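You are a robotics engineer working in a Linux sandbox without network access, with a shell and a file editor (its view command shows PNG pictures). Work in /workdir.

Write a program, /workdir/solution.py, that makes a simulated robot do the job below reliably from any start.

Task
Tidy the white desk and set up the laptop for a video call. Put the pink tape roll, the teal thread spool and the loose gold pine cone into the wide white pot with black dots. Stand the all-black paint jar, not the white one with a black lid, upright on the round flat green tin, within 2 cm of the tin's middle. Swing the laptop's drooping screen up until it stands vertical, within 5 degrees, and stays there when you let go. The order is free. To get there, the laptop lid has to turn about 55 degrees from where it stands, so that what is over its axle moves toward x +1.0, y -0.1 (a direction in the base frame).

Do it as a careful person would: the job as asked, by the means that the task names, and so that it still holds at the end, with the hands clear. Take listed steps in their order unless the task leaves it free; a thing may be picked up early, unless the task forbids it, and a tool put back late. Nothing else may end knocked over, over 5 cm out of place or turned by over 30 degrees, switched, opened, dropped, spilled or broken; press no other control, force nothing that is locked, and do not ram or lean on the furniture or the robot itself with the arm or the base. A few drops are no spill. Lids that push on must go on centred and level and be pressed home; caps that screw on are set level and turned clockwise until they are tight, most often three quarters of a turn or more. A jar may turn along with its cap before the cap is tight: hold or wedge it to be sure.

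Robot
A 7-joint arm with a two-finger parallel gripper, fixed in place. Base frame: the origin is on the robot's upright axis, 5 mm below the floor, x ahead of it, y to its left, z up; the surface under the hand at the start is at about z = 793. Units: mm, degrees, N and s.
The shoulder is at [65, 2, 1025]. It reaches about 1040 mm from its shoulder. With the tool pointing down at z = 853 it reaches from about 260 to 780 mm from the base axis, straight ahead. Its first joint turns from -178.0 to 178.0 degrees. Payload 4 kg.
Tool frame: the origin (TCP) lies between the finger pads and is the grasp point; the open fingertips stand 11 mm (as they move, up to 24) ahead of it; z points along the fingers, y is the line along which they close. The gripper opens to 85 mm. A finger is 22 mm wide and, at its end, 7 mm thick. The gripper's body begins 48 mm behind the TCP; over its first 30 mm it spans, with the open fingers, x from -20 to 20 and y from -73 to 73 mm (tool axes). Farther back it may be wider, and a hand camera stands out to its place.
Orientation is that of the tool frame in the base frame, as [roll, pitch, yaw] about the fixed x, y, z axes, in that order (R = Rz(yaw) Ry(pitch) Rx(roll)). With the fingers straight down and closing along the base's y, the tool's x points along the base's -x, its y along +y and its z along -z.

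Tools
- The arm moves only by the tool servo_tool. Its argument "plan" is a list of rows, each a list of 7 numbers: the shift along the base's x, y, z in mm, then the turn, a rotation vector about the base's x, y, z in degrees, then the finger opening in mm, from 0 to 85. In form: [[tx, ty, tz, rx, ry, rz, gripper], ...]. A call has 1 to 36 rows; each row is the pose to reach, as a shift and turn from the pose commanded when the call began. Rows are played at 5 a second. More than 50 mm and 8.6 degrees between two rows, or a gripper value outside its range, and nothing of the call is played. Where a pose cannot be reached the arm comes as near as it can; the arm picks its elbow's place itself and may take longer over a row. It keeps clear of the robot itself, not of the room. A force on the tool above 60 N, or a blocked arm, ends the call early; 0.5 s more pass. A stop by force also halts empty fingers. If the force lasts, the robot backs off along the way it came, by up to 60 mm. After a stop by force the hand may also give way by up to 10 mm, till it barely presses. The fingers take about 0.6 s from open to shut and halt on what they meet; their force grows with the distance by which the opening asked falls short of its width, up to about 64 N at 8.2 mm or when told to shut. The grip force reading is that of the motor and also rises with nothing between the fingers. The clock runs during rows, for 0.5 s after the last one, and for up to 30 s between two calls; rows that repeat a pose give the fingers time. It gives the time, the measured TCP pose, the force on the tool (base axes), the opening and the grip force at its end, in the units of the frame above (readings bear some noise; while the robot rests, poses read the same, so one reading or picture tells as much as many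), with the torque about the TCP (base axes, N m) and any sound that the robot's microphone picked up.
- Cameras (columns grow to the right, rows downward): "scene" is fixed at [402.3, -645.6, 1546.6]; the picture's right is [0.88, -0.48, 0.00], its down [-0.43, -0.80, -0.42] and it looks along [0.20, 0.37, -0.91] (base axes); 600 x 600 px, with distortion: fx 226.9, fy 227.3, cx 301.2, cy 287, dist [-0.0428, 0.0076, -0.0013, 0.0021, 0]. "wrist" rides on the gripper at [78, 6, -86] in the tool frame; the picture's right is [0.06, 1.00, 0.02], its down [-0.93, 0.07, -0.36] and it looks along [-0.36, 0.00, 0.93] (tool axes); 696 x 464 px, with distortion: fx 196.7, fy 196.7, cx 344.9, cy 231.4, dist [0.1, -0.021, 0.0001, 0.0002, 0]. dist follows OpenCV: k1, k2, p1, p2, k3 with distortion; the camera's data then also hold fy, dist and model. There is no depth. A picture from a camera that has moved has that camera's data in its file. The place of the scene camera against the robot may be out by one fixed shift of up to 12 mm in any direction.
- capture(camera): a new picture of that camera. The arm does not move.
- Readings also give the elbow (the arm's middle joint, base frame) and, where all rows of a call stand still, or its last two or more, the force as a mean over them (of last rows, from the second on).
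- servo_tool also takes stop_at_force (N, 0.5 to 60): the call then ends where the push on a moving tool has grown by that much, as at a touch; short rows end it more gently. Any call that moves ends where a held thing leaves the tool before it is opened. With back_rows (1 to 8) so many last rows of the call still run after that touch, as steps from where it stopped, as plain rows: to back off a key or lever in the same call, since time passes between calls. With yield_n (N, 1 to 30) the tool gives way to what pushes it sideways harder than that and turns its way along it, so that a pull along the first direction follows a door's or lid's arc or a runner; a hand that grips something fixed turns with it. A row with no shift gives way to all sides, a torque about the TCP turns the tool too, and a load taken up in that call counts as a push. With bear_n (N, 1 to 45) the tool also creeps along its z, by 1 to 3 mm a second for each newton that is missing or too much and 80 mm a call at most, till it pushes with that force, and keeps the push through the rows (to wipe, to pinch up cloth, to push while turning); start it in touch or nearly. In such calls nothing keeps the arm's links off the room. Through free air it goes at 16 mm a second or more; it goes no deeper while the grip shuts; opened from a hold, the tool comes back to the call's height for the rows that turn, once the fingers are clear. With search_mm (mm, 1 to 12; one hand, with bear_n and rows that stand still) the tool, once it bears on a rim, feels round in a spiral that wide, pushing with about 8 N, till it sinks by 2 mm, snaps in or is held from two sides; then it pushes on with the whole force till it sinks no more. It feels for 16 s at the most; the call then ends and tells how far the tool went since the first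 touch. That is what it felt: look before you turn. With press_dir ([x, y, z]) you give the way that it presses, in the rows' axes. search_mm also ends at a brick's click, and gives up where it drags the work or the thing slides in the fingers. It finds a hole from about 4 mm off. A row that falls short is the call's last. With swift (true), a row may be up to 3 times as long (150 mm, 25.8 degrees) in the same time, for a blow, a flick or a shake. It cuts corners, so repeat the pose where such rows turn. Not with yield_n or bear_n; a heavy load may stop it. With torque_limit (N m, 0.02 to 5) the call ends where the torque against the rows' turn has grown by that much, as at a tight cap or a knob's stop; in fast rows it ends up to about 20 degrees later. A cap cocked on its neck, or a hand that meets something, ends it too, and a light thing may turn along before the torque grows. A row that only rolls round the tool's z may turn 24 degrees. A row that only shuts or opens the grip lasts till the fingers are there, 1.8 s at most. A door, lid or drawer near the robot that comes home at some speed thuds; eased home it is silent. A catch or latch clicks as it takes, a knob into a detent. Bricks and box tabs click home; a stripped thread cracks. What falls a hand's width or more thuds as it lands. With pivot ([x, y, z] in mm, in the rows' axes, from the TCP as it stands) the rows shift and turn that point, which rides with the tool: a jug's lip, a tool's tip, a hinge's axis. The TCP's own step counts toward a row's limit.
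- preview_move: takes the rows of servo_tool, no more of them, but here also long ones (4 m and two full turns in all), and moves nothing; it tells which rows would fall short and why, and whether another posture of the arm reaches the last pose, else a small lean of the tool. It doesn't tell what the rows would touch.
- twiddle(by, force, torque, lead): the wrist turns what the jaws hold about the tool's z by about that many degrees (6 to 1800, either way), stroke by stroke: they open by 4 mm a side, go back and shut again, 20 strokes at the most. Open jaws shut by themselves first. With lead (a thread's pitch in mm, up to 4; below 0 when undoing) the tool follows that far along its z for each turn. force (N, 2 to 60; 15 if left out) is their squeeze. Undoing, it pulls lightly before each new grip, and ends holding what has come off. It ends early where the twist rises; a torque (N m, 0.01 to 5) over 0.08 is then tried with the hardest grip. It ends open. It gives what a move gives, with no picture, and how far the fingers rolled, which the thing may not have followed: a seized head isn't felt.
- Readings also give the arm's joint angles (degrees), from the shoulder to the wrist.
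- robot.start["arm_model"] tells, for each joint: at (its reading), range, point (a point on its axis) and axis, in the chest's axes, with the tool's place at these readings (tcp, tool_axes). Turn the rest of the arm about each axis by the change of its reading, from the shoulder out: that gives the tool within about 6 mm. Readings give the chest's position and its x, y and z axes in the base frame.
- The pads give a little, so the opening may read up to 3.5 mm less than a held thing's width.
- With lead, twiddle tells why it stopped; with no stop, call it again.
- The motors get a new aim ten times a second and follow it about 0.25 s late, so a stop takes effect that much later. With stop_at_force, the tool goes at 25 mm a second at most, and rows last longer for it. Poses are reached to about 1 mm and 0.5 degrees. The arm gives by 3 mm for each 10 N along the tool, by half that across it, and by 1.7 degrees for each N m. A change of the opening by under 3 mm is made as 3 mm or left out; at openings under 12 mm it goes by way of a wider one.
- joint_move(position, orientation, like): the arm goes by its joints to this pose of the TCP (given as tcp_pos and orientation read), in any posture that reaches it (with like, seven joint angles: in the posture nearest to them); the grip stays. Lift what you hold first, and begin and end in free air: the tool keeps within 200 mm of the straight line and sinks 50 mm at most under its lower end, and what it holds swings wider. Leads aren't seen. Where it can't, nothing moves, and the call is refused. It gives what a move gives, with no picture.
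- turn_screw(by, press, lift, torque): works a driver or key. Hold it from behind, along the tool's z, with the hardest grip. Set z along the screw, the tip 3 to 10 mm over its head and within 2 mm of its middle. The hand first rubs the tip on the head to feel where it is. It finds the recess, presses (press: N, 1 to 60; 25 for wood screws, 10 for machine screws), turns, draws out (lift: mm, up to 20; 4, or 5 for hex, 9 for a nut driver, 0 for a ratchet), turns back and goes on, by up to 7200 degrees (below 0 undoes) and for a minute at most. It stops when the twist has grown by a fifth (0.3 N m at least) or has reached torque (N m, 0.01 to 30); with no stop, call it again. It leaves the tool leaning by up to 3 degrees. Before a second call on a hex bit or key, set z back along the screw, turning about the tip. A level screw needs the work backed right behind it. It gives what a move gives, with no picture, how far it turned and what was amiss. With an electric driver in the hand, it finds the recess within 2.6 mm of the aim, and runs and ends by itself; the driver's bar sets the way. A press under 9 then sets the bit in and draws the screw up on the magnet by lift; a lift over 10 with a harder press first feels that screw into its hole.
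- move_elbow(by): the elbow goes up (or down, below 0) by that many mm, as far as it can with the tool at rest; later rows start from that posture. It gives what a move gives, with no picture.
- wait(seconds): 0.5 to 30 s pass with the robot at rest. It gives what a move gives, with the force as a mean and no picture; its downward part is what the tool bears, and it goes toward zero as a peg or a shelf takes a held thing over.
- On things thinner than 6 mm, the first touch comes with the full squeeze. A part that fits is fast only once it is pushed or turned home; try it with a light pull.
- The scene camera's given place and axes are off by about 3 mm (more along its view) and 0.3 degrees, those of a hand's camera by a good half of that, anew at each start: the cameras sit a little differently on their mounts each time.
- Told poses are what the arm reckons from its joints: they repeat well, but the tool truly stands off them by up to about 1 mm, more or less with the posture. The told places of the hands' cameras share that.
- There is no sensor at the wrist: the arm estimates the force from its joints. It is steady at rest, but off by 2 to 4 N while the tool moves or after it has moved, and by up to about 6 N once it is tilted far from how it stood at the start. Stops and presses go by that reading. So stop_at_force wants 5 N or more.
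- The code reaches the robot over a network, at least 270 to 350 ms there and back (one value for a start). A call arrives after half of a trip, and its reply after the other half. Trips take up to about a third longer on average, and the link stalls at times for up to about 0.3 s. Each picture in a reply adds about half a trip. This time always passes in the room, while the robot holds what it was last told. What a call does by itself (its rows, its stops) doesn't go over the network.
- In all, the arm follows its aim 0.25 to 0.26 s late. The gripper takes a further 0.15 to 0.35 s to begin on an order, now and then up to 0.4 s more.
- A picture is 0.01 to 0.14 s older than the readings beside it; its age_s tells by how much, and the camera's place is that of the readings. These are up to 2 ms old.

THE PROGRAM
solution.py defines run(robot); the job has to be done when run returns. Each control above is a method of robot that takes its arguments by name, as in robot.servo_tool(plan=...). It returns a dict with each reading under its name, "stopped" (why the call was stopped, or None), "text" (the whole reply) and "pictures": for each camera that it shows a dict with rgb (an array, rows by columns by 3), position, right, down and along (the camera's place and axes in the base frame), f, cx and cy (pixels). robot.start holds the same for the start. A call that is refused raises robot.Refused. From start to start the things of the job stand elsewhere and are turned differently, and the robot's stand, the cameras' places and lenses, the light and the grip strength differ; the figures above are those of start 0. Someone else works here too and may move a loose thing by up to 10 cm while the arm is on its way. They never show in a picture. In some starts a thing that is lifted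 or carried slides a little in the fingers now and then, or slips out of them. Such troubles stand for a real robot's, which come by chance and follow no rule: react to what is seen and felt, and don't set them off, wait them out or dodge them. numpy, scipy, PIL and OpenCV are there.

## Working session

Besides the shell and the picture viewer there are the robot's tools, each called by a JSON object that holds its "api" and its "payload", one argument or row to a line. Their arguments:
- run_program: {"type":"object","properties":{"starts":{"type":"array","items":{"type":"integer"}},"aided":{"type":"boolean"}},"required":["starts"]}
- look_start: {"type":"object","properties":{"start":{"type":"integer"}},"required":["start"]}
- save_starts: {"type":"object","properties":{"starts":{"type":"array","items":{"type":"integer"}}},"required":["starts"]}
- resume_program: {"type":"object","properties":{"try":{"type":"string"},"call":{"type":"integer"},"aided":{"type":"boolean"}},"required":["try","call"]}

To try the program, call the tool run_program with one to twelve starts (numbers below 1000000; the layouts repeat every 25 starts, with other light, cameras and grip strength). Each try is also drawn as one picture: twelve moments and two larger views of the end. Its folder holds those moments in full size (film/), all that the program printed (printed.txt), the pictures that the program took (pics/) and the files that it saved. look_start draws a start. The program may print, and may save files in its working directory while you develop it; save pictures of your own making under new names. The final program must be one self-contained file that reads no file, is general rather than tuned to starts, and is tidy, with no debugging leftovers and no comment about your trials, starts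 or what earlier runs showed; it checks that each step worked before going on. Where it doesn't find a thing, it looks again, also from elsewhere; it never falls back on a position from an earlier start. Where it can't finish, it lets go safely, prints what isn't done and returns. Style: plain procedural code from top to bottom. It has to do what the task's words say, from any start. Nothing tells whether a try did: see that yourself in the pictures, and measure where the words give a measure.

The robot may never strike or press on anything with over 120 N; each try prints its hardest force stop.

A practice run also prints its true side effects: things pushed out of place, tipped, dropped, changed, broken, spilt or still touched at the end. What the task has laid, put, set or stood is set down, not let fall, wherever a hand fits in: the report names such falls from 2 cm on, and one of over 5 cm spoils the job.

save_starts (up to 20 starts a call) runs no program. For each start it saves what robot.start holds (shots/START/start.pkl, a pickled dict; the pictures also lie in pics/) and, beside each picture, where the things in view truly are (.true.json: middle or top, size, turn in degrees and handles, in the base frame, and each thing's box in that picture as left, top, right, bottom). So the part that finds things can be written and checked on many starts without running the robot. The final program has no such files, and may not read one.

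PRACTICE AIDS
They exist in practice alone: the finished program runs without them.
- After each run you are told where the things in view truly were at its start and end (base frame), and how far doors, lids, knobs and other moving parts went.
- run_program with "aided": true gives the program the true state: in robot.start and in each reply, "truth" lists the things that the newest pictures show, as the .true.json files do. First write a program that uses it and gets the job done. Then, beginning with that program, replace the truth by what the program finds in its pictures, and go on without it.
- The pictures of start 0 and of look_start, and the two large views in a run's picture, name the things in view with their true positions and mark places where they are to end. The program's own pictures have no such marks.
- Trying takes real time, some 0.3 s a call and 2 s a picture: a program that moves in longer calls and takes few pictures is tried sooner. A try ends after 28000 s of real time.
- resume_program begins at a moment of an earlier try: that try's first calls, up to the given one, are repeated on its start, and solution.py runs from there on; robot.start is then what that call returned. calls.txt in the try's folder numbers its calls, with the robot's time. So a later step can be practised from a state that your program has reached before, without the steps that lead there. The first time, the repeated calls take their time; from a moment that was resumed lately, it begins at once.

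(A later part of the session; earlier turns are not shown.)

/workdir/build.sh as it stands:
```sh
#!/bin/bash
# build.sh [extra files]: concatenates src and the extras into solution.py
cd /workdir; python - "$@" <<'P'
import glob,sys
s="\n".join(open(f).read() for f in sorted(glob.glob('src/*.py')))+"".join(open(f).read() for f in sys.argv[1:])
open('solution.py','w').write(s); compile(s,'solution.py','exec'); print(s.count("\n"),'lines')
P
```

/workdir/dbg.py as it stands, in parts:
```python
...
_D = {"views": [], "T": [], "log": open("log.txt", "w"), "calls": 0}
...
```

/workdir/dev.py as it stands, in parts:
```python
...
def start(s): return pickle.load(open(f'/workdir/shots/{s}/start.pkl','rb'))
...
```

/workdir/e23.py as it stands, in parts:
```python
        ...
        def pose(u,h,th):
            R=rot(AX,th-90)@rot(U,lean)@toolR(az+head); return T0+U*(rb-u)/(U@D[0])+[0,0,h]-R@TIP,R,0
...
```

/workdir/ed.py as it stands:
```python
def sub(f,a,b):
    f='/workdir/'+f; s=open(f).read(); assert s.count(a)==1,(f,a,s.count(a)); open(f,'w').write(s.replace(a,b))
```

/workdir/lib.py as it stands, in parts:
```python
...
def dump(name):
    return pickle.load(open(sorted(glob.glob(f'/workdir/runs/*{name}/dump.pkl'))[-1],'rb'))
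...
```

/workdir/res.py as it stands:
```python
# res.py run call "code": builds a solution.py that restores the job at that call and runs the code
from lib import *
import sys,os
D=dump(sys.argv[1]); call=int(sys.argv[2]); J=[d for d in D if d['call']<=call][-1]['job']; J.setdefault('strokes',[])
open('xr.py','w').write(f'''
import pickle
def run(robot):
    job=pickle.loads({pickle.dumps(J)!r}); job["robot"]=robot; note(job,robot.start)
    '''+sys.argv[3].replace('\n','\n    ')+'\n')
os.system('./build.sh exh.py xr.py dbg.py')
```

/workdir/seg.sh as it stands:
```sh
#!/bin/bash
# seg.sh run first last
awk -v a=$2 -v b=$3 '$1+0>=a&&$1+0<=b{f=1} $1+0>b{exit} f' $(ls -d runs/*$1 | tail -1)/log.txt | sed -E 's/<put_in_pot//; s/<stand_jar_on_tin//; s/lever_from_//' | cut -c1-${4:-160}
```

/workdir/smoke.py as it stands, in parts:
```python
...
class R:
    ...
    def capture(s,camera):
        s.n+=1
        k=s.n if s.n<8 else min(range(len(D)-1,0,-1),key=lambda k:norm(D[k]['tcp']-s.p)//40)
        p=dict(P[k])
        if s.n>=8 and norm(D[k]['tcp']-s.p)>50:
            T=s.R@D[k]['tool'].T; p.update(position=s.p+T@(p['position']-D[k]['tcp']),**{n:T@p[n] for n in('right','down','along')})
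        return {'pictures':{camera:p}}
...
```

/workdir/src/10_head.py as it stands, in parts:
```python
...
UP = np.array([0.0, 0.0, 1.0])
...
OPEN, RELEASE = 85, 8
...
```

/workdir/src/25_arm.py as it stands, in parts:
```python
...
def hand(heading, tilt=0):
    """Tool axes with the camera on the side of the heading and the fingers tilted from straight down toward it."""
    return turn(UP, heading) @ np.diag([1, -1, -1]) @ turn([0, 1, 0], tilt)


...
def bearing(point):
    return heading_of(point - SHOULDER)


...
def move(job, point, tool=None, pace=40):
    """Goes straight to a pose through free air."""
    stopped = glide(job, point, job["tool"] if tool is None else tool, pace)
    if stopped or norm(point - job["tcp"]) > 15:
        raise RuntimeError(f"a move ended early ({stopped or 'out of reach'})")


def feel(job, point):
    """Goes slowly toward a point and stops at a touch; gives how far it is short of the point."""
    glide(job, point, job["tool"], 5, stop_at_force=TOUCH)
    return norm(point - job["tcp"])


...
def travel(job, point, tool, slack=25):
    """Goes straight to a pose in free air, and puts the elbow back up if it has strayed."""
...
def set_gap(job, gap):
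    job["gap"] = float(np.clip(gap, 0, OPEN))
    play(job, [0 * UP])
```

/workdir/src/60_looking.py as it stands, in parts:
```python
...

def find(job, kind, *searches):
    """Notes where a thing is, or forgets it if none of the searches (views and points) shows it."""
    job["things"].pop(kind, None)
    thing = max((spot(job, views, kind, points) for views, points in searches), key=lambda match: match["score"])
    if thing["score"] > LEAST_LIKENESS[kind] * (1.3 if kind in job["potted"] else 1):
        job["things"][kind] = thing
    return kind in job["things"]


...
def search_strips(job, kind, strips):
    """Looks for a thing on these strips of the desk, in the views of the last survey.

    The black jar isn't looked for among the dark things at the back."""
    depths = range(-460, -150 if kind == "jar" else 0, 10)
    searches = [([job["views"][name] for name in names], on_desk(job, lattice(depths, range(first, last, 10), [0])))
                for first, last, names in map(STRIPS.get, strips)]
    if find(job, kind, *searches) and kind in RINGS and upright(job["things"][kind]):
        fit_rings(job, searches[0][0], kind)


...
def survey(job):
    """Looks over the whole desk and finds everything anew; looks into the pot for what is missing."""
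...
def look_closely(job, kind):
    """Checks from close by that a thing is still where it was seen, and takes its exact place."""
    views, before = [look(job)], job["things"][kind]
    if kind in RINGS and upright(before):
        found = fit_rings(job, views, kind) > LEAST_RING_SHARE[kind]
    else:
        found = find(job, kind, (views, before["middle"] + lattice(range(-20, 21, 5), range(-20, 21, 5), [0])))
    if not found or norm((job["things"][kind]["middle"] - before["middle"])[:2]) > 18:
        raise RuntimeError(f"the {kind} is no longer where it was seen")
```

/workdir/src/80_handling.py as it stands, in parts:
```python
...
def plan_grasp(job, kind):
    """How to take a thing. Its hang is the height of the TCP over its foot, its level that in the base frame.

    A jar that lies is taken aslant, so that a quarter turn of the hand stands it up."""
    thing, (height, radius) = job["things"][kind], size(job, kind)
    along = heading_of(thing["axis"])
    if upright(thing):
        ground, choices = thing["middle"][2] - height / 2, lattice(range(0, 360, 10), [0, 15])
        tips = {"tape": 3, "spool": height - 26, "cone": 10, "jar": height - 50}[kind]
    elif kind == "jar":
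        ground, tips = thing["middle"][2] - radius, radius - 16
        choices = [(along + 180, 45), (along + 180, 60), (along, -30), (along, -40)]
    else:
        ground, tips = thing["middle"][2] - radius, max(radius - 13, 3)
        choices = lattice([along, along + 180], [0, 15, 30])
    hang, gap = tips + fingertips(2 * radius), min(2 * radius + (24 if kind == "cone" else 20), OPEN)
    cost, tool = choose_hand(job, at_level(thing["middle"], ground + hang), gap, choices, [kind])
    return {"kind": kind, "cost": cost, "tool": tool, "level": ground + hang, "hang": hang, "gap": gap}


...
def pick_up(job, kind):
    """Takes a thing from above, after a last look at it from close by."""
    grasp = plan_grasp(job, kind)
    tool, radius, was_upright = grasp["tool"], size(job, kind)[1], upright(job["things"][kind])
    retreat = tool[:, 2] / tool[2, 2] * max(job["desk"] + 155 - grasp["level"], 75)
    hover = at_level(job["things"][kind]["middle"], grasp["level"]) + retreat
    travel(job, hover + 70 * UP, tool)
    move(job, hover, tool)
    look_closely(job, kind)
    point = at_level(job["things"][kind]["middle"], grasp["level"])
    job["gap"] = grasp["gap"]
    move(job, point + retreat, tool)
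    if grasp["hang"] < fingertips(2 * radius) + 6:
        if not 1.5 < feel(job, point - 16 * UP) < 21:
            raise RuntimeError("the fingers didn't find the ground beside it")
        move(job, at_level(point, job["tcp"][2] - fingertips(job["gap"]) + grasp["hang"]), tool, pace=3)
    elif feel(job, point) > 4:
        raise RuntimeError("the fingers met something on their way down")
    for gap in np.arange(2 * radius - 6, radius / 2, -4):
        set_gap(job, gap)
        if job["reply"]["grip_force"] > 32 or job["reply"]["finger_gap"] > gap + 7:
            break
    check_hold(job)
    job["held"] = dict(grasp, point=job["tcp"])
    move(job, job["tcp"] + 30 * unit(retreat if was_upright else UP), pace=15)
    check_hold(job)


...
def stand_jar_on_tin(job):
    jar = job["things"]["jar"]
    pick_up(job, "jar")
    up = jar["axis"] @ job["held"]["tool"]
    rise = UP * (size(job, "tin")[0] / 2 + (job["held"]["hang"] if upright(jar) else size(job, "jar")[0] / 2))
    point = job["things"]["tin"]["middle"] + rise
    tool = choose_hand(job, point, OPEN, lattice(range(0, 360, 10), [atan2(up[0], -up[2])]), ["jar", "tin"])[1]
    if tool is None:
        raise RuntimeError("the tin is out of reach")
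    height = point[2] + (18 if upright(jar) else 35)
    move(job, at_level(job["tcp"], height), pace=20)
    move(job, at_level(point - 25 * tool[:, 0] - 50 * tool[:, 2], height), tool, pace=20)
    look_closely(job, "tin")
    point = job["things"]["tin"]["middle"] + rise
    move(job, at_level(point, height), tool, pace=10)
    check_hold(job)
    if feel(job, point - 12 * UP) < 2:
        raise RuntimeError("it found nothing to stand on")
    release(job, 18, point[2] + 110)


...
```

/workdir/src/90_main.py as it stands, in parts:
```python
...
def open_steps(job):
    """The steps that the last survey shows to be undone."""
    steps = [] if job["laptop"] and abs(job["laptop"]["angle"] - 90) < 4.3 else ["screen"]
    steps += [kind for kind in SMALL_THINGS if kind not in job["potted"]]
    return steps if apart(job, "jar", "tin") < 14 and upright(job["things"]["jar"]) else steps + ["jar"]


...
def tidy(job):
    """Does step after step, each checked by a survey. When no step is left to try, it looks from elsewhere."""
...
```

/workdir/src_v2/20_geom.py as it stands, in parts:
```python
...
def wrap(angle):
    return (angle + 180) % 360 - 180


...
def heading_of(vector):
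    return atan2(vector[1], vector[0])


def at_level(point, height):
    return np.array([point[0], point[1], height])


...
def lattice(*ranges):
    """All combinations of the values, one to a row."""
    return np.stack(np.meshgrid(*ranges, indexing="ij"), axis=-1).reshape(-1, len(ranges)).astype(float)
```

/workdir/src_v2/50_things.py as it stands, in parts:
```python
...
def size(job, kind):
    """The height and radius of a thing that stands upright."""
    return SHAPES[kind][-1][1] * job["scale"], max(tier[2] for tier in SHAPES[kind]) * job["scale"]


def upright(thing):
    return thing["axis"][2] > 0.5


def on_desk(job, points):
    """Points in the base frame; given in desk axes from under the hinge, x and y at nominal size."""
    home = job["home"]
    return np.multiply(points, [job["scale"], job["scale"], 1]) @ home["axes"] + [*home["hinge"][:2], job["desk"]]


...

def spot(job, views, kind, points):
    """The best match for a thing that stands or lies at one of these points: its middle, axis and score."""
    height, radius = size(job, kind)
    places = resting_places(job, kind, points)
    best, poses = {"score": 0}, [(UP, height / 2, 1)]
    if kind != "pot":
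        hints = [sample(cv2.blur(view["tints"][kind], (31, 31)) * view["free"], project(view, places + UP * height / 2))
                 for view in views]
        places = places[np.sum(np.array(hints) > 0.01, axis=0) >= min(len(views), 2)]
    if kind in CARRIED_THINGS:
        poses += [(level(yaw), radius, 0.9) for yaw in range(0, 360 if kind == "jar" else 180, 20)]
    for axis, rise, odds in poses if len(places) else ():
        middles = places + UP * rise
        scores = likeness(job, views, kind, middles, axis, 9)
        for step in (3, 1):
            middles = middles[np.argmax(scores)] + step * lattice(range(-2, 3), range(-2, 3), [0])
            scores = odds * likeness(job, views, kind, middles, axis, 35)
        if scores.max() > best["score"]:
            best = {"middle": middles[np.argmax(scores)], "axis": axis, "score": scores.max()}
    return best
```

```bash
cd /workdir && cat >> exh.py <<'P'
def lay_jar(job,xy,rel):
    """lays the jar at xy (desk) with its lid toward desk heading rel"""
    jar=job["things"]["jar"]; lid=job["home"]["yaw"]+rel; p=on_desk(job,[*xy,0])
    away=abs(wrap(lid-bearing(p)))<80
    h=lid if away else lid+180; t0,t1=(55,-35) if away else (-30,60)
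    g=hand(bearing(jar["middle"])+(0 if not away else 0),t0); m=jar["middle"]; job["gap"]=OPEN
    travel(job,m-g[:,2]*120+100*UP,g); move(job,m-g[:,2]*100,g); move(job,m,g,pace=15); set_gap(job,50)
    move(job,m+90*UP,pace=20); q=p+UP*size(job,"jar")[1]
    move(job,at_level(q,job["tcp"][2]),hand(h,t1),pace=20); feel(job,q-10*UP); set_gap(job,85)
    move(job,job["tcp"]-job["tool"][:,2]*80,pace=15); move(job,job["tcp"]+150*UP)
def jar_truth(job,tag):
    T=[t for t in job["robot"].capture(camera="scene")["truth"] if isinstance(t,dict)]+_D["T"][::-1]
    loc=lambda c:(job["home"]["axes"]@(np.array(c)-on_desk(job,[0,0,0]))/[job["scale"],job["scale"],1]).round().astype(int)
    j=[t for t in T if t["name"]=="chalk paint pot" and loc(t["centre"])[0]<-160][0]; t=[t for t in T if t["name"]=="wax tin"][0]
    s=job["things"].get("jar")
    print(tag,"jar",loc(j["centre"]),"tilt",j["tilt"],"tin",loc(t["centre"]),"seen",s and (loc(s["middle"]),round(float(wrap(heading_of(s["axis"])-job["home"]["yaw"]))),int(s["axis"][2]),round(float(s["score"]),2)),"call",_D["calls"])
def lying_trials(job,L):
    survey(job); jar_truth(job,"start")
    for xy,rel in L:
        lay_jar(job,xy,rel); job["tries"]=[]; survey(job); jar_truth(job,"laid %d"%rel)
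        tidy(job); jar_truth(job,"  after %d"%len(job["tries"]))
        if open_steps(job): break
P
python res.py 054_start417 172 "lying_trials(job,[((-400,300),180),((-400,330),90),((-390,300),0),((-400,400),-90)])"; grep -B3 -m1 "travel<pick_up<stand_jar" runs/054_start417/log.txt | cut -c1-100; sed -n 171,174p runs/054_start417/calls.txt | cut -c1-100
```

```text
1308 lines
spot cone [37, 38] 0.07 [321, -709, 833] [0.2 1.  0. ] 
grasp jar 0
grasp jar 0
   173 s travel<pick_up<stand_jar_on_tin t504 [428, 233, 1034] [-1, 1, 1] 85.2 0.1 [38, 18, 7, 87, -
171 492.8 s servo_tool
172 493.1 s capture
173 504.1 s servo_tool
174 505.4 s servo_tool
```

{"api": "resume_program", "payload": {
  "try": "054_start417",
  "call": 172,
  "aided": true
}}

```text
start 417: the program ran to its end; ended at 708 s after 66 calls; force stops 0; side effects: chalk paint pot tipped; picture: runs/063_start417/film.png
truly, at the start (base frame, mm): paper tape roll middle [442.0, 67.0, 812.0], turned -40.0 degrees; polka dot pot middle [455.0, -673.0, 871.0], turned 87.0 degrees; thread spool middle [380.0, 173.0, 834.0], turned 125.0 degrees; pine cone middle [524.0, 139.0, 838.0], turned -169.0 degrees; chalk paint pot middle [430.0, 234.0, 844.0], turned -161.0 degrees; wax tin middle [585.0, 258.0, 829.0], turned -82.0 degrees; laptop lid middle [663.0, -205.0, 989.0], turned to 35.0 degrees (shut 0.0, open 125.0); note slip middle [423.0, -204.0, 805.0], its own corners [[379.0, -138.0, 805.0], [382.0, -272.0, 805.0], [467.0, -269.0, 805.0], [464.0, -136.0, 805.0]], 100% lying open; note slip middle [429.0, -55.0, 805.0], its own corners [[390.0, 14.0, 805.0], [384.0, -119.0, 805.0], [469.0, -123.0, 805.0], [475.0, 10.0, 805.0]], 100% lying open; laptop power key middle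 [506.0, -375.0, 903.0], slid to -0.0 (shut 0.0, open 3.0); laptop middle [637.0, -202.0, 892.0], turned -96.0 degrees; laptop riser middle [634.0, -202.0, 844.0], turned -96.0 degrees
truly, at the end (base frame, mm): polka dot pot middle [455.0, -673.0, 871.0], turned 87.0 degrees; chalk paint pot middle [426.0, 157.0, 837.0], turned -85.0 degrees; wax tin middle [585.0, 258.0, 829.0], turned -82.0 degrees; laptop lid middle [772.0, -215.0, 1051.0], turned to 88.6 degrees (shut 0.0, open 125.0); note slip middle [429.0, -55.0, 805.0], its own corners [[390.0, 14.0, 805.0], [384.0, -119.0, 805.0], [469.0, -123.0, 805.0], [475.0, 10.0, 805.0]], 100% lying open; note slip middle [423.0, -204.0, 805.0], its own corners [[379.0, -138.0, 805.0], [382.0, -272.0, 805.0], [467.0, -269.0, 805.0], [464.0, -136.0, 805.0]], 100% lying open; laptop middle [631.0, -203.0, 892.0], turned -95.0 degrees; laptop riser middle [629.0, -202.0, 844.0], turned -95.0 degrees; laptop power key middle [505.0, -379.0, 903.0], slid to -0.0 (shut 0.0, open 3.0); note slip middle [417.0, -353.0, 805.0], its own corners [[368.0, -291.0, 805.0], [381.0, -423.0, 805.0], [466.0, -415.0, 805.0], [453.0, -282.0, 805.0]], 100% lying open
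truly, parts that move: laptop lid turns from 0 (shut) to 125 (open) degrees: 35 at the start, 35 to 88.6 on the way, 88.6 at the end; laptop power key slides from 0 (shut) to 3 (open) mm: -0 at the start, -0 to -0 on the way, -0 at the end; arm lamp switch turns from -9 (shut) to 9 (open) degrees: -9 at the start, -9 to -9 on the way, -9 at the end
start jar [-391  404   36] tilt 0 tin [-241  444   21] seen (array([-393,  405,   39]), 6, 1, 0.76) call 14
laid 180 jar [-387  328   29] tilt 90 tin [-241  444   21] seen (array([-388,  328,   33]), -174, 0, 0.72) call 38
  after 0 jar [-387  328   29] tilt 90 tin [-241  444   21] seen (array([-390,  327,   33]), -174, 0, 0.67) call 65
 []
```

```bash
cd /workdir && python - <<'P'
from ed import sub
sub('src/80_handling.py','(along + 180, 60), (along, -30), (along, -40)]','(along + 180, 60), (along, -40), (along, -30), (along, -15)]')
import dev
print([j['range'] for j in dev.start(0)['arm_model']['joints']] if 'joints' in dev.start(0)['arm_model'] else dev.start(0)['arm_model'])
P
python res.py 054_start417 172 "lying_trials(job,[((-400,300),170),((-400,330),90),((-390,300),0),((-400,400),-90)])"
```

```text
{'at': [108.47, -22.5, 73.49, 76.76, 22.82, 108.48, 151.22], 'range': [[-175.0, 175.0], [-126.0, 126.0], [-175.0, 175.0], [2.0, 145.0], [-175.0, 175.0], [-117.0, 117.0], [-175.0, 175.0]], 'point': [[60.0, 0.0, -128.4], [65.1, 1.7, 0.0], [96.6, -72.6, 194.4], [118.6, -144.2, 391.1], [288.5, -44.6, 459.6], [376.6, 3.8, 493.2], [376.7, 3.8, 325.8]], 'axis': [[0.0, 0.0, 1.0], [-0.9485, -0.3168, 0.0], [-0.1212, 0.3629, -0.9239], [-0.5502, 0.7501, 0.3668], [-0.832, -0.455, -0.3175], [-0.4795, 0.8775, -0.001], [-0.001, 0.0006, 1.0]], 'slides': [False, False, False, False, False, False, False], 'tcp': [376.8, 3.7, 183.7], 'tool_axes':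 [[-1.0, 0.0021, -0.001], [0.0021, 1.0, -0.0006], [0.001, -0.0006, -1.0]]}
1308 lines
```

{"api": "resume_program", "payload": {
  "try": "054_start417",
  "call": 172,
  "aided": true
}}

```text
start 417: the program ran to its end; ended at 1050 s after 185 calls; force stops 0; side effects: chalk paint pot tipped; chalk paint pot was dropped, not set down; chalk paint pot was let fall 8 cm into its place; picture: runs/064_start417/film.png
truly, at the start (base frame, mm): paper tape roll middle [442.0, 67.0, 812.0], turned -40.0 degrees; polka dot pot middle [455.0, -673.0, 871.0], turned 87.0 degrees; thread spool middle [380.0, 173.0, 834.0], turned 125.0 degrees; pine cone middle [524.0, 139.0, 838.0], turned -169.0 degrees; chalk paint pot middle [430.0, 234.0, 844.0], turned -161.0 degrees; wax tin middle [585.0, 258.0, 829.0], turned -82.0 degrees; laptop lid middle [663.0, -205.0, 989.0], turned to 35.0 degrees (shut 0.0, open 125.0); note slip middle [423.0, -204.0, 805.0], its own corners [[379.0, -138.0, 805.0], [382.0, -272.0, 805.0], [467.0, -269.0, 805.0], [464.0, -136.0, 805.0]], 100% lying open; note slip middle [429.0, -55.0, 805.0], its own corners [[390.0, 14.0, 805.0], [384.0, -119.0, 805.0], [469.0, -123.0, 805.0], [475.0, 10.0, 805.0]], 100% lying open; laptop power key middle [506.0, -375.0, 903.0], slid to -0.0 (shut 0.0, open 3.0); laptop middle [637.0, -202.0, 892.0], turned -96.0 degrees; laptop riser middle [634.0, -202.0, 844.0], turned -96.0 degrees
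truly, at the end (base frame, mm): polka dot pot middle [455.0, -673.0, 871.0], turned 87.0 degrees; chalk paint pot middle [417.0, 134.0, 837.0], turned -105.0 degrees; wax tin middle [585.0, 258.0, 829.0], turned -82.0 degrees; laptop lid middle [772.0, -215.0, 1051.0], turned to 88.6 degrees (shut 0.0, open 125.0); note slip middle [429.0, -55.0, 805.0], its own corners [[390.0, 14.0, 805.0], [384.0, -119.0, 805.0], [469.0, -123.0, 805.0], [475.0, 10.0, 805.0]], 100% lying open; note slip middle [423.0, -204.0, 805.0], its own corners [[379.0, -138.0, 805.0], [382.0, -272.0, 805.0], [467.0, -269.0, 805.0], [464.0, -136.0, 805.0]], 100% lying open; laptop middle [631.0, -203.0, 892.0], turned -95.0 degrees; laptop riser middle [629.0, -202.0, 844.0], turned -95.0 degrees; laptop power key middle [505.0, -379.0, 903.0], slid to -0.0 (shut 0.0, open 3.0); note slip middle [417.0, -353.0, 805.0], its own corners [[368.0, -291.0, 805.0], [381.0, -423.0, 805.0], [466.0, -415.0, 805.0], [453.0, -282.0, 805.0]], 100% lying open
truly, parts that move: laptop lid turns from 0 (shut) to 125 (open) degrees: 35 at the start, 35 to 88.6 on the way, 88.6 at the end; laptop power key slides from 0 (shut) to 3 (open) mm: -0 at the start, -0 to -0 on the way, -0 at the end; arm lamp switch turns from -9 (shut) to 9 (open) degrees: -9 at the start, -9 to -9 on the way, -9 at the end
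start jar [-391  404   36] tilt 0 tin [-241  444   21] seen (array([-393,  405,   39]), 6, 1, 0.76) call 14
laid 170 jar [-393  305   29] tilt 90 tin [-241  444   21] seen (array([-393,  305,   33]), 166, 0, 0.71) call 37
Trouble with the jar: the jar is no longer where it was seen
Trouble with the jar: the jar is no longer where it was seen
Trouble with the jar: the jar is no longer where it was seen
Trouble with the jar: the jar is no longer where it was seen
Trouble with the jar: the jar is no longer where it was seen
Trouble with the jar: the jar is no longer where it was seen
  after 6 jar [-393  305   29] tilt 90 tin [-241  444   21] seen (array([-394,  303,   33]), 166, 0, 0.66) call 184
 ['jar', 'jar', 'jar', 'jar', 'jar', 'jar']
```

```bash
cd /workdir && ./seg.sh 064_start417 15 26 200; ./seg.sh 064_start417 38 43 150 | grep -v "spot tape\|spot spool\|spot cone"; python - <<'P'
from lib import *
D=dump('064_start417'); print([(i,d['call']) for i,d in enumerate(D) if 'look_closely' in d['who']])
P
```

```text
   15 s travel<lay_jar<lying_trials t537 [468, 245, 1059] [0, 2, -1] 85.2 0.0 [33, 44, 3, 43, 0, 118, -2]  
   REFUSED joint_move take_posture<travel<lay_jar<lying_trials it found no way there; nothing moved
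   16 s move<lay_jar<lying_trials t539 [470, 262, 935] [-1, 1, 0] 85.2 0.1 [33, 53, 1, 51, 0, 106, 0]  
   17 s move<lay_jar<lying_trials t541 [428, 235, 847] [2, -1, 0] 85.2 0.1 [32, 51, 0, 72, 0, 87, 0]  
   18 s set_gap<lay_jar<lying_trials t543 [428, 235, 848] [2, -1, 2] 65.6 93.4 [32, 51, 0, 72, 0, 87, 0]  
   19 s move<lay_jar<lying_trials t545 [428, 234, 938] [1, 1, -3] 65.6 93.1 [32, 45, 0, 67, 0, 98, 0]  
   20 s move<lay_jar<lying_trials t552 [410, 131, 938] [-2, 3, -3] 65.6 93.8 [28, 37, -52, 145, 90, 88, -170]  
   21 s feel<lay_jar<lying_trials t554 [411, 132, 919] [-2, 1, -3] 65.6 94.4 [20, 61, -75, 145, 88, 118, -176]  
   22 s set_gap<lay_jar<lying_trials t556 [411, 132, 918] [-1, 0, -1] 85.2 0.1 [20, 61, -75, 145, 88, 118, -176]  
   23 s move<lay_jar<lying_trials t558 [344, 152, 959] [1, 0, -2] 85.2 0.1 [39, 36, -61, 143, 72, 95, -173]  
   24 s move<lay_jar<lying_trials t560 [344, 152, 1109] [-2, 1, -3] 85.2 0.1 [6, -7, -68, 127, 58, 71, -119]  
   25 s travel<survey<lying_trials t564 [359, -376, 1045] [1, 3, 0] 85.2 0.0 [-18, 4, 16, 126, 79, 30, -106]  
   38 s travel<pick_up t605 [352, 148, 1042] [1, 0, 0] 85.2 0.1 [62, -6, 8, 120, 34, 60, 76]  
   39 s travel<pick_up t606 [351, 158, 1033] [-2, -1, -1] 85.2 0.0 [63, -3, 8, 120, 34, 60, 88]  
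   40 s move<pick_up t608 [350, 158, 963] [0, 0, 0] 85.2 0.1 [62, 3, 7, 130, 41, 47, 76]  
spot jar [10] 0.67 [399, 141, 848] [0. 0. 1.] err [-18, 7, 11] tilt 90
   42 s set_gap<release<let_go t610 [351, 158, 964] [0, 0, 0] 85.2 0.1 [62, 3, 7, 130, 41, 47, 76]  
   43 s release<let_go t612 [351, 158, 1039] [-1, -2, -1] 85.2 0.0 [61, -4, 6, 120, 34, 60, 88]  
[(10, 41), (16, 61), (22, 81), (28, 101), (34, 121), (40, 141)]
```

```bash
cd /workdir && python - <<'P'
from ed import sub
sub('src/50_things.py','''def spot(job, views, kind, points):
    """The best match for a thing that stands or lies at one of these points: its middle, axis and score."""''','''def spot(job, views, kind, points, known_axis=None):
    """The best match for a thing that stands or lies at one of these points: its middle, axis and score."""''')
sub('src/50_things.py','''    for axis, rise, odds in poses if len(places) else ():
''','''    if known_axis is not None:
        poses = [pose for pose in poses if pose[0] @ known_axis > 0.99]
    for axis, rise, odds in poses if len(places) else ():
''')
sub('src/60_looking.py','''def find(job, kind, *searches):''','''def find(job, kind, searches, known_axis=None):''')
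sub('src/60_looking.py','''    thing = max((spot(job, views, kind, points) for views, points in searches), key=lambda match: match["score"])
''','''    matches = [spot(job, views, kind, points, known_axis) for views, points in searches]
    thing = max(matches, key=lambda match: match["score"])
''')
sub('src/60_looking.py','find(job, kind, *searches) and','find(job, kind, searches) and')
sub('src/60_looking.py','''        found = find(job, kind, (views, before["middle"] + lattice(range(-20, 21, 5), range(-20, 21, 5), [0])))
''','''        points = before["middle"] + lattice(range(-20, 21, 5), range(-20, 21, 5), [0])
        found = find(job, kind, [(views, points)], before["axis"])
''')
sub('src/80_handling.py','''    if feel(job, point - 12 * UP) < 2:
        raise RuntimeError("it found nothing to stand on")''','''    if not 2 < feel(job, point - 12 * UP) < 27:
        raise RuntimeError("it didn't come to stand on the tin")''')
P
python res.py 064_start417 24 "survey(job); jar_truth(job,'x'); tidy(job); lying_trials(job,[((-400,330),90),((-360,300),0),((-400,400),-90),((-330,300),-150)])"
```

```text
1312 lines
```

{"api": "resume_program", "payload": {
  "try": "064_start417",
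  "call": 24,
  "aided": true
}}

```text
start 417: the program ran to its end; ended at 1337 s after 418 calls; force stops 0; side effects: chalk paint pot tipped; picture: runs/065_start417/film.png
truly, at the start (base frame, mm): paper tape roll middle [442.0, 67.0, 812.0], turned -40.0 degrees; polka dot pot middle [455.0, -673.0, 871.0], turned 87.0 degrees; thread spool middle [380.0, 173.0, 834.0], turned 125.0 degrees; pine cone middle [524.0, 139.0, 838.0], turned -169.0 degrees; chalk paint pot middle [430.0, 234.0, 844.0], turned -161.0 degrees; wax tin middle [585.0, 258.0, 829.0], turned -82.0 degrees; laptop lid middle [663.0, -205.0, 989.0], turned to 35.0 degrees (shut 0.0, open 125.0); note slip middle [423.0, -204.0, 805.0], its own corners [[379.0, -138.0, 805.0], [382.0, -272.0, 805.0], [467.0, -269.0, 805.0], [464.0, -136.0, 805.0]], 100% lying open; note slip middle [429.0, -55.0, 805.0], its own corners [[390.0, 14.0, 805.0], [384.0, -119.0, 805.0], [469.0, -123.0, 805.0], [475.0, 10.0, 805.0]], 100% lying open; laptop power key middle [506.0, -375.0, 903.0], slid to -0.0 (shut 0.0, open 3.0); laptop middle [637.0, -202.0, 892.0], turned -96.0 degrees; laptop riser middle [634.0, -202.0, 844.0], turned -96.0 degrees
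truly, at the end (base frame, mm): polka dot pot middle [455.0, -673.0, 871.0], turned 87.0 degrees; chalk paint pot middle [423.0, 154.0, 837.0], turned -5.0 degrees; wax tin middle [585.0, 258.0, 829.0], turned -82.0 degrees; laptop lid middle [777.0, -215.0, 1051.0], turned to 91.8 degrees (shut 0.0, open 125.0); note slip middle [429.0, -55.0, 805.0], its own corners [[390.0, 14.0, 805.0], [384.0, -119.0, 805.0], [469.0, -123.0, 805.0], [475.0, 10.0, 805.0]], 100% lying open; note slip middle [423.0, -204.0, 805.0], its own corners [[379.0, -138.0, 805.0], [382.0, -272.0, 805.0], [467.0, -269.0, 805.0], [464.0, -136.0, 805.0]], 100% lying open; laptop middle [628.0, -202.0, 892.0], turned -95.0 degrees; laptop riser middle [626.0, -202.0, 844.0], turned -95.0 degrees; laptop power key middle [501.0, -378.0, 903.0], slid to -0.0 (shut 0.0, open 3.0); note slip middle [417.0, -353.0, 805.0], its own corners [[368.0, -291.0, 805.0], [381.0, -423.0, 805.0], [466.0, -415.0, 805.0], [453.0, -282.0, 805.0]], 100% lying open
truly, parts that move: laptop lid turns from 0 (shut) to 125 (open) degrees: 35 at the start, 35 to 91.8 on the way, 91.8 at the end; laptop power key slides from 0 (shut) to 3 (open) mm: -0 at the start, -0 to -0 on the way, -0 at the end; arm lamp switch turns from -9 (shut) to 9 (open) degrees: -9 at the start, -9 to -9 on the way, -9 at the end
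x jar [-391  404   36] tilt 0 tin [-241  444   21] seen (array([-393,  405,   39]), 6, 1, 0.74) call 13
start jar [-238  445   85] tilt 0 tin [-241  444   21] seen (array([-241,  445,   88]), 6, 1, 0.82) call 191
laid 90 jar [-402  326   29] tilt 90 tin [-241  444   21] seen (array([-403,  326,   33]), 86, 0, 0.74) call 216
Trouble with the jar: the tin is no longer where it was seen
Trouble with the jar: the tin is no longer where it was seen
Trouble with the jar: the tin is no longer where it was seen
Trouble with the jar: the tin is no longer where it was seen
Trouble with the jar: the tin is no longer where it was seen
Trouble with the jar: the tin is no longer where it was seen
  after 6 jar [-389  325   29] tilt 90 tin [-241  444   21] seen (array([-392,  317,   40]), 6, 1, 0.72) call 417
F 66.5 [-7,0];S 91.6 [-9,-1] ['jar', 'jar', 'jar', 'jar', 'jar', 'jar']
```

```bash
cd /workdir && ./seg.sh 065_start417 217 240 150 | grep -v "spot tape\|spot spool\|spot cone"; grep "spot jar\|rings jar" runs/065_start417/log.txt | tail -22
```

```text
   217 s travel<pick_up t680 [415, 188, 1034] [0, 0, 0] 85.2 0.1 [40, 21, 6, 84, 9, 85, 44]  
   218 s move<pick_up t682 [415, 189, 963] [0, -1, -2] 85.2 0.1 [40, 25, 6, 93, 9, 74, 42]  
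spot jar [52] 0.56 [416, 172, 841] [0.2 1.  0. ] err [6, 15, 4] tilt 90
   220 s move<pick_up t684 [422, 204, 964] [-1, 0, -1] 85.2 0.0 [40, 26, 5, 90, 8, 75, 42]  
   221 s feel<pick_up t690 [416, 172, 843] [1, 1, 0] 85.2 0.0 [38, 34, 6, 104, 9, 53, 41]  
   222 s set_gap<pick_up t691 [415, 172, 843] [0, 2, -1] 64.4 54.2 [38, 34, 6, 104, 9, 53, 41]  
   223 s move<pick_up t693 [416, 172, 873] [0, 2, -5] 64.4 53.2 [38, 31, 6, 102, 9, 58, 42]  
   224 s move t695 [415, 171, 930] [0, 1, -4] 64.4 53.0 [38, 26, 6, 98, 9, 67, 43]  
   225 s move t700 [528, 270, 932] [-2, 0, -5] 64.4 53.5 [108, 80, 80, 124, 10, -5, -95]  
rings tin [53] 0.00 [583, 260, 832] err [-2, 2, 3] tilt 0
   227 s let_go t707 [529, 270, 996] [-2, 1, -4] 64.4 53.6 [101, 50, 60, 123, -82, -29, 15]  
   228 s let_go t713 [415, 171, 997] [1, 2, -3] 64.4 53.0 [-8, 56, -96, 89, -125, -110, 175]  
   229 s feel<let_go t720 [415, 171, 843] [0, 0, -4] 64.4 53.3 [-8, 68, -85, 102, -114, -96, 168] stopped in row 33: the force on the tool changed by 
   230 s set_gap<release<let_go t722 [415, 172, 843] [1, 0, -2] 72.4 0.0 [-7, 68, -85, 102, -114, -96, 168]  
   231 s release<let_go t726 [415, 172, 1039] [0, 2, -3] 72.4 0.2 [-7, 56, -101, 84, -125, -117, 176]  
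   232 s travel<survey t731 [369, -287, 1042] [1, 2, 0] 85.2 0.1 [-88, 27, -94, 123, -103, -76, 92]  
   233 s travel<survey t732 [360, -375, 1045] [-1, 1, 1] 85.2 0.2 [-96, 31, -90, 125, -87, -70, 68]  
   234 j take_posture<travel<survey t746 [360, -375, 1044] [0, 2, -1] 85.2 0.2 [-33, 5, -1, 126, 80, 32, -107]  
   236 s travel<survey t751 [360, -303, 1299] [-1, 1, -3] 85.2 0.1 [2, -6, 64, 77, -28, 82, 55]  
   237 j take_posture<travel<survey t755 [360, -304, 1298] [-1, 1, -2] 85.2 0.1 [-46, -1, 24, 76, -36, 86, 60]  
   239 s travel<survey t760 [408, 130, 1298] [-1, -1, -2] 85.2 0.1 [-26, -19, -41, 83, 3, 73, -24]  
   240 j take_posture<travel<survey t764 [408, 129, 1298] [-1, -1, -2] 85.2 0.1 [43, -12, -2, 85, 31, 80, -49]  
rings jar [31, 32, 33, 34] 0.88 [428, 235, 848] err [-2, 1, 4] tilt 0
rings jar [35] 0.96 [431, 236, 848] err [1, 2, 4] tilt 0
spot jar [38, 39, 40, 41] 0.82 [585, 258, 897] [0. 0. 1.] err [-3, 0, 4] tilt 0
rings jar [38, 39, 40, 41] 0.82 [585, 259, 896] err [-3, 1, 3] tilt 0
spot jar [43, 44, 45, 46] 0.82 [586, 259, 897] [0. 0. 1.] err [-2, 1, 4] tilt 0
rings jar [43, 44, 45, 46] 0.83 [585, 259, 896] err [-3, 1, 3] tilt 0
spot jar [48, 49, 50, 51] 0.74 [410, 156, 841] [0.2 1.  0. ] err [0, -1, 4] tilt 90
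spot jar [52] 0.56 [416, 172, 841] [0.2 1.  0. ] err [6, 15, 4] tilt 90
spot jar [55, 56, 57, 58] 0.73 [413, 155, 841] [0.2 1.  0. ] err [0, -1, 4] tilt 90
spot jar [59] 0.58 [419, 170, 841] [0.2 1.  0. ] err [6, 14, 4] tilt 90
spot jar [62, 63, 64, 65] 0.73 [417, 154, 841] [0.2 1.  0. ] err [-1, -1, 4] tilt 90
spot jar [66] 0.61 [422, 167, 841] [0.2 1.  0. ] err [4, 12, 4] tilt 90
spot jar [69, 70, 71, 72] 0.73 [419, 154, 841] [0.2 1.  0. ] err [-1, -1, 4] tilt 90
spot jar [73] 0.71 [423, 165, 841] [0.2 1.  0. ] err [3, 10, 4] tilt 90
spot jar [76, 77, 78, 79] 0.73 [420, 153, 841] [0.2 1.  0. ] err [-1, -1, 4] tilt 90
spot jar [80] 0.71 [424, 164, 841] [0.2 1.  0. ] err [3, 10, 4] tilt 90
spot jar [83, 84, 85, 86] 0.73 [422, 153, 841] [0.2 1.  0. ] err [0, -1, 4] tilt 90
spot jar [87] 0.71 [425, 165, 841] [0.2 1.  0. ] err [3, 11, 4] tilt 90
spot jar [90, 91, 92, 93] 0.73 [423, 153, 841] [0.2 1.  0. ] err [0, -1, 4] tilt 90
spot jar [95, 96, 97, 98] 0.72 [423, 155, 841] [0.2 1.  0. ] err [0, 1, 4] tilt 90
spot jar [100, 101, 102, 103] 0.72 [420, 146, 848] [0. 0. 1.] err [-3, -8, 11] tilt 90
rings jar [100, 101, 102, 103] 0.54 [420, 146, 848] err [-3, -8, 11] tilt 90
```

```bash
cd /workdir && python - <<'P'
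from ed import sub
sub('src/80_handling.py','''    move(job, at_level(point - 25 * tool[:, 0] - 50 * tool[:, 2], height), tool, pace=20)
    look_closely(job, "tin")
    point = job["things"]["tin"]["middle"] + rise
    move(job, at_level(point, height), tool, pace=10)
''','''    if upright(jar):
        move(job, at_level(point - 25 * tool[:, 0] - 50 * tool[:, 2], height), tool, pace=20)
        look_closely(job, "tin")
        point = job["things"]["tin"]["middle"] + rise
    move(job, at_level(point, height), tool, pace=10)
''')
sub('src/80_handling.py','''    look_closely(job, kind)
    point = at_level(''','''    if was_upright or kind != "jar":
        look_closely(job, kind)
    point = at_level(''')
P
python res.py 054_start417 172 "lying_trials(job,[((-400,330),90),((-360,300),0),((-400,400),-90),((-330,300),-140),((-380,380),45)])"
```

```text
1314 lines
```

{"api": "resume_program", "payload": {
  "try": "054_start417",
  "call": 172,
  "aided": true
}}

```text
start 417: the program crashed; ended at 539 s after 17 calls; force stops 0; side effects: none; picture: runs/066_start417/film.png
truly, at the start (base frame, mm): paper tape roll middle [442.0, 67.0, 812.0], turned -40.0 degrees; polka dot pot middle [455.0, -673.0, 871.0], turned 87.0 degrees; thread spool middle [380.0, 173.0, 834.0], turned 125.0 degrees; pine cone middle [524.0, 139.0, 838.0], turned -169.0 degrees; chalk paint pot middle [430.0, 234.0, 844.0], turned -161.0 degrees; wax tin middle [585.0, 258.0, 829.0], turned -82.0 degrees; laptop lid middle [663.0, -205.0, 989.0], turned to 35.0 degrees (shut 0.0, open 125.0); note slip middle [423.0, -204.0, 805.0], its own corners [[379.0, -138.0, 805.0], [382.0, -272.0, 805.0], [467.0, -269.0, 805.0], [464.0, -136.0, 805.0]], 100%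 lying open; note slip middle [429.0, -55.0, 805.0], its own corners [[390.0, 14.0, 805.0], [384.0, -119.0, 805.0], [469.0, -123.0, 805.0], [475.0, 10.0, 805.0]], 100% lying open; laptop power key middle [506.0, -375.0, 903.0], slid to -0.0 (shut 0.0, open 3.0); laptop middle [637.0, -202.0, 892.0], turned -96.0 degrees; laptop riser middle [634.0, -202.0, 844.0], turned -96.0 degrees
truly, at the end (base frame, mm): polka dot pot middle [455.0, -673.0, 871.0], turned 87.0 degrees; chalk paint pot middle [430.0, 234.0, 844.0], turned -161.0 degrees; wax tin middle [585.0, 258.0, 829.0], turned -82.0 degrees; laptop lid middle [772.0, -215.0, 1051.0], turned to 88.6 degrees (shut 0.0, open 125.0); note slip middle [429.0, -55.0, 805.0], its own corners [[390.0, 14.0, 805.0], [384.0, -119.0, 805.0], [469.0, -123.0, 805.0], [475.0, 10.0, 805.0]], 100% lying open; chalk paint pot middle [693.0, 169.0, 844.0], turned -92.0 degrees; note slip middle [423.0, -204.0, 805.0], its own corners [[379.0, -138.0, 805.0], [382.0, -272.0, 805.0], [467.0, -269.0, 805.0], [464.0, -136.0, 805.0]], 100% lying open
truly, parts that move: laptop lid turns from 0 (shut) to 125 (open) degrees: 35 at the start, 35 to 88.6 on the way, 88.6 at the end; laptop power key slides from 0 (shut) to 3 (open) mm: -0 at the start, -0 to -0 on the way, -0 at the end
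start jar [-391  404   36] tilt 0 tin [-241  444   21] seen (array([-393,  405,   39]), 6, 1, 0.76) call 14
 ['screen', 'tape', 'spool', 'cone']
Traceback (most recent call last):
  File "solution.py", line 1311, in run
    try: _run(_Robot(robot))
         ~~~~^^^^^^^^^^^^^^^
  File "solution.py", line 1255, in run
    lying_trials(job,[((-400,330),90),((-360,300),0),((-400,400),-90),((-330,300),-140),((-380,380),45)])
    ~~~~~~~~~~~~^^^^^^^^^^^^^^^^^^^^^^^^^^^^^^^^^^^^^^^^^^^^^^^^^^^^^^^^^^^^^^^^^^^^^^^^^^^^^^^^^^^^^^^^^
  File "solution.py", line 1248, in lying_trials
    lay_jar(job,xy,rel); job["tries"]=[]; survey(job); jar_truth(job,"laid %d"%rel)
    ~~~~~~~^^^^^^^^^^^^
  File "solution.py", line 1235, in lay_jar
    travel(job,m-g[:,2]*120+100*UP,g); move(job,m-g[:,2]*100,g); move(job,m,g,pace=15); set_gap(job,50)
                                       ~~~~^^^^^^^^^^^^^^^^^^^^
  File "solution.py", line 224, in move
    raise RuntimeError(f"a move ended early ({stopped or 'out of reach'})")
RuntimeError: a move ended early (out of reach)
```

```bash
cd /workdir && cat >> exh.py <<'P'
def lay_jar(job,xy,rel):
    jar=job["things"]["jar"]; lid=job["home"]["yaw"]+rel; p=on_desk(job,[*xy,0]); m=jar["middle"]
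    h=bearing(m)-75; g=hand(h,-35); job["gap"]=OPEN
    travel(job,m-g[:,2]*120+60*UP,g); move(job,m-g[:,2]*100,g); move(job,m,g,pace=15); set_gap(job,50)
    move(job,at_level(m,job["desk"]+140),pace=20); q=p+UP*size(job,"jar")[1]; h=bearing(p)+100
    move(job,at_level(q,job["tcp"][2]),hand(bearing(p),0),pace=20); travel(job,job["tcp"],hand(h,55)); move(job,q+12*UP,pace=15); feel(job,q-10*UP); set_gap(job,85)
    move(job,q+5*UP,hand(h,0),pace=10); set_gap(job,55); move(job,q+25*UP)
    d=wrap(lid-(h+180)); d=d-360 if d>50 else d
    if d<-250:
        move(job,job["tcp"],hand(h-100,0)); feel(job,q-10*UP); set_gap(job,85); move(job,q+80*UP); move(job,job["tcp"],hand(h-10,0)); move(job,job["tcp"],hand(h+65,0)); h+=65; d+=115; move(job,q+5*UP); set_gap(job,55); move(job,q+25*UP)
    move(job,job["tcp"],hand(h+d/2,0)); move(job,job["tcp"],hand(h+d,0)); feel(job,q-10*UP); set_gap(job,85); move(job,job["tcp"]+180*UP)
P
python res.py 054_start417 172 "lying_trials(job,[((-400,330),90),((-360,300),0),((-400,400),-90),((-330,300),-140),((-380,380),125)])"
```

```text
1325 lines
```

{"api": "resume_program", "payload": {
  "try": "054_start417",
  "call": 172,
  "aided": true
}}

```text
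start 417: the program crashed; ended at 697 s after 72 calls; force stops 0; side effects: none; picture: runs/067_start417/film.png
truly, at the start (base frame, mm): paper tape roll middle [442.0, 67.0, 812.0], turned -40.0 degrees; polka dot pot middle [455.0, -673.0, 871.0], turned 87.0 degrees; thread spool middle [380.0, 173.0, 834.0], turned 125.0 degrees; pine cone middle [524.0, 139.0, 838.0], turned -169.0 degrees; chalk paint pot middle [430.0, 234.0, 844.0], turned -161.0 degrees; wax tin middle [585.0, 258.0, 829.0], turned -82.0 degrees; laptop lid middle [663.0, -205.0, 989.0], turned to 35.0 degrees (shut 0.0, open 125.0); note slip middle [423.0, -204.0, 805.0], its own corners [[379.0, -138.0, 805.0], [382.0, -272.0, 805.0], [467.0, -269.0, 805.0], [464.0, -136.0, 805.0]], 100% lying open; note slip middle [429.0, -55.0, 805.0], its own corners [[390.0, 14.0, 805.0], [384.0, -119.0, 805.0], [469.0, -123.0, 805.0], [475.0, 10.0, 805.0]], 100% lying open; laptop power key middle [506.0, -375.0, 903.0], slid to -0.0 (shut 0.0, open 3.0); laptop middle [637.0, -202.0, 892.0], turned -96.0 degrees; laptop riser middle [634.0, -202.0, 844.0], turned -96.0 degrees
truly, at the end (base frame, mm): polka dot pot middle [455.0, -673.0, 871.0], turned 87.0 degrees; chalk paint pot middle [586.0, 258.0, 893.0], turned 53.0 degrees; wax tin middle [585.0, 258.0, 829.0], turned -82.0 degrees; laptop lid middle [772.0, -215.0, 1051.0], turned to 88.6 degrees (shut 0.0, open 125.0); chalk paint pot middle [693.0, 169.0, 844.0], turned -92.0 degrees; pine cone topiary middle [795.0, 306.0, 938.0], turned -103.0 degrees; bead jar middle [818.0, 58.0, 875.0], turned -119.0 degrees; arm lamp middle [829.0, 127.0, 1085.0], turned -83.0 degrees; arm lamp switch middle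 [880.0, 192.0, 836.0], turned to -9.0 degrees (shut -9.0, open 9.0); note slip middle [429.0, -55.0, 805.0], its own corners [[390.0, 14.0, 805.0], [384.0, -119.0, 805.0], [469.0, -123.0, 805.0], [475.0, 10.0, 805.0]], 100% lying open; bead jar middle [894.0, 139.0, 1348.0], turned -92.0 degrees; laptop middle [631.0, -203.0, 892.0], turned -95.0 degrees; chalk paint pot middle [879.0, 33.0, 1345.0], turned -132.0 degrees; laptop riser middle [629.0, -202.0, 844.0], turned -95.0 degrees
truly, parts that move: laptop lid turns from 0 (shut) to 125 (open) degrees: 35 at the start, 35 to 88.6 on the way, 88.6 at the end; laptop power key slides from 0 (shut) to 3 (open) mm: -0 at the start, -0 to -0 on the way, -0 at the end; arm lamp switch turns from -9 (shut) to 9 (open) degrees: -9 at the start, -9 to -9 on the way, -9 at the end
start jar [-391  404   36] tilt 0 tin [-241  444   21] seen (array([-393,  405,   39]), 6, 1, 0.76) call 14
laid 90 jar [-399  327   29] tilt 90 tin [-241  444   21] seen (array([-400,  327,   33]), 86, 0, 0.76) call 46
  after 1 jar [-240  444   85] tilt 0 tin [-241  444   21] seen (array([-242,  445,   88]), 6, 1, 0.84) call 71
STOP 72 travel<lay_jar<lying_trials stopped in row 11: the arm was blocked (forearm on something outside);
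 ['jar']
Traceback (most recent call last):
  File "solution.py", line 1322, in run
    try: _run(_Robot(robot))
         ~~~~^^^^^^^^^^^^^^^
  File "solution.py", line 1266, in run
    lying_trials(job,[((-400,330),90),((-360,300),0),((-400,400),-90),((-330,300),-140),((-380,380),125)])
    ~~~~~~~~~~~~^^^^^^^^^^^^^^^^^^^^^^^^^^^^^^^^^^^^^^^^^^^^^^^^^^^^^^^^^^^^^^^^^^^^^^^^^^^^^^^^^^^^^^^^^^
  File "solution.py", line 1248, in lying_trials
    lay_jar(job,xy,rel); job["tries"]=[]; survey(job); jar_truth(job,"laid %d"%rel)
    ~~~~~~~^^^^^^^^^^^^
  File "solution.py", line 1254, in lay_jar
    travel(job,m-g[:,2]*120+60*UP,g); move(job,m-g[:,2]*100,g); move(job,m,g,pace=15); set_gap(job,50)
    ~~~~~~^^^^^^^^^^^^^^^^^^^^^^^^^^
  File "solution.py", line 247, in travel
    raise RuntimeError(f"a move ended early ({stopped})")
RuntimeError: a move ended early (stopped in row 11: the arm was blocked (forearm on something outside); the commanded pose is now the measured one)
```

```bash
cd /workdir && python res.py 054_start417 172 "lying_trials(job,[((-380,300),0)])
j=job['things']['jar']; pick_up(job,'jar'); move(job,at_level(on_desk(job,[-391,404,0]),job['tcp'][2])); feel(job,job['tcp']-100*UP); release(job,18,job['desk']+230)
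lying_trials(job,[((-400,400),-90)])
pick_up(job,'jar'); move(job,at_level(on_desk(job,[-391,404,0]),job['tcp'][2])); feel(job,job['tcp']-100*UP); release(job,18,job['desk']+230)
lying_trials(job,[((-340,310),-140)])"
```

```text
1329 lines
```

{"api": "resume_program", "payload": {
  "try": "054_start417",
  "call": 172,
  "aided": true
}}

```text
start 417: the program ran to its end; ended at 1202 s after 253 calls; force stops 0; side effects: none; picture: runs/068_start417/film.png
truly, at the start (base frame, mm): paper tape roll middle [442.0, 67.0, 812.0], turned -40.0 degrees; polka dot pot middle [455.0, -673.0, 871.0], turned 87.0 degrees; thread spool middle [380.0, 173.0, 834.0], turned 125.0 degrees; pine cone middle [524.0, 139.0, 838.0], turned -169.0 degrees; chalk paint pot middle [430.0, 234.0, 844.0], turned -161.0 degrees; wax tin middle [585.0, 258.0, 829.0], turned -82.0 degrees; laptop lid middle [663.0, -205.0, 989.0], turned to 35.0 degrees (shut 0.0, open 125.0); note slip middle [423.0, -204.0, 805.0], its own corners [[379.0, -138.0, 805.0], [382.0, -272.0, 805.0], [467.0, -269.0, 805.0], [464.0, -136.0, 805.0]], 100% lying open; note slip middle [429.0, -55.0, 805.0], its own corners [[390.0, 14.0, 805.0], [384.0, -119.0, 805.0], [469.0, -123.0, 805.0], [475.0, 10.0, 805.0]], 100% lying open; laptop power key middle [506.0, -375.0, 903.0], slid to -0.0 (shut 0.0, open 3.0); laptop middle [637.0, -202.0, 892.0], turned -96.0 degrees; laptop riser middle [634.0, -202.0, 844.0], turned -96.0 degrees
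truly, at the end (base frame, mm): polka dot pot middle [455.0, -673.0, 871.0], turned 87.0 degrees; chalk paint pot middle [585.0, 259.0, 893.0], turned 124.0 degrees; wax tin middle [586.0, 259.0, 829.0], turned -82.0 degrees; laptop lid middle [773.0, -217.0, 1051.0], turned to 88.6 degrees (shut 0.0, open 125.0); note slip middle [429.0, -55.0, 805.0], its own corners [[390.0, 14.0, 805.0], [384.0, -119.0, 805.0], [469.0, -123.0, 805.0], [475.0, 10.0, 805.0]], 100% lying open; note slip middle [423.0, -204.0, 805.0], its own corners [[379.0, -138.0, 805.0], [382.0, -272.0, 805.0], [467.0, -269.0, 805.0], [464.0, -136.0, 805.0]], 100% lying open; laptop middle [632.0, -207.0, 892.0], turned -94.0 degrees; laptop riser middle [630.0, -205.0, 844.0], turned -95.0 degrees
truly, parts that move: laptop lid turns from 0 (shut) to 125 (open) degrees: 35 at the start, 35 to 88.6 on the way, 88.6 at the end; laptop power key slides from 0 (shut) to 3 (open) mm: -0 at the start, -0 to -0 on the way, -0 at the end; arm lamp switch turns from -9 (shut) to 9 (open) degrees: -9 at the start, -9 to -9 on the way, -9 at the end
start jar [-391  404   36] tilt 0 tin [-241  444   21] seen (array([-393,  404,   39]), 6, 1, 0.76) call 14
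laid 0 jar [-384  298   29] tilt 90 tin [-241  444   21] seen (array([-385,  297,   33]), 6, 0, 0.7) call 55
  after 1 jar [-241  441   85] tilt 0 tin [-241  444   21] seen (array([-243,  443,   88]), 6, 1, 0.84) call 80
start jar [-391  404   36] tilt 0 tin [-241  444   21] seen (array([-393,  404,   39]), 6, 1, 0.81) call 107
laid -90 jar [-400  404   29] tilt 90 tin [-241  444   21] seen (array([-401,  402,   33]), -94, 0, 0.67) call 140
  after 1 jar [-239  443   85] tilt 0 tin [-240  445   21] seen (array([-242,  443,   88]), 6, 1, 0.81) call 167
start jar [-389  404   36] tilt 0 tin [-240  445   21] seen (array([-391,  404,   39]), 6, 1, 0.78) call 194
laid -140 jar [-340  308   30] tilt 98 tin [-240  445   21] seen (array([-343,  306,   33]), -134, 0, 0.64) call 227
  after 1 jar [-241  445   85] tilt 0 tin [-240  445   21] seen (array([-244,  446,   88]), 6, 1, 0.82) call 252
 ['jar']
```

```bash
cd /workdir && ./build.sh dbg.py && awk 'length>120' src/*.py
```

```text
1236 lines
```

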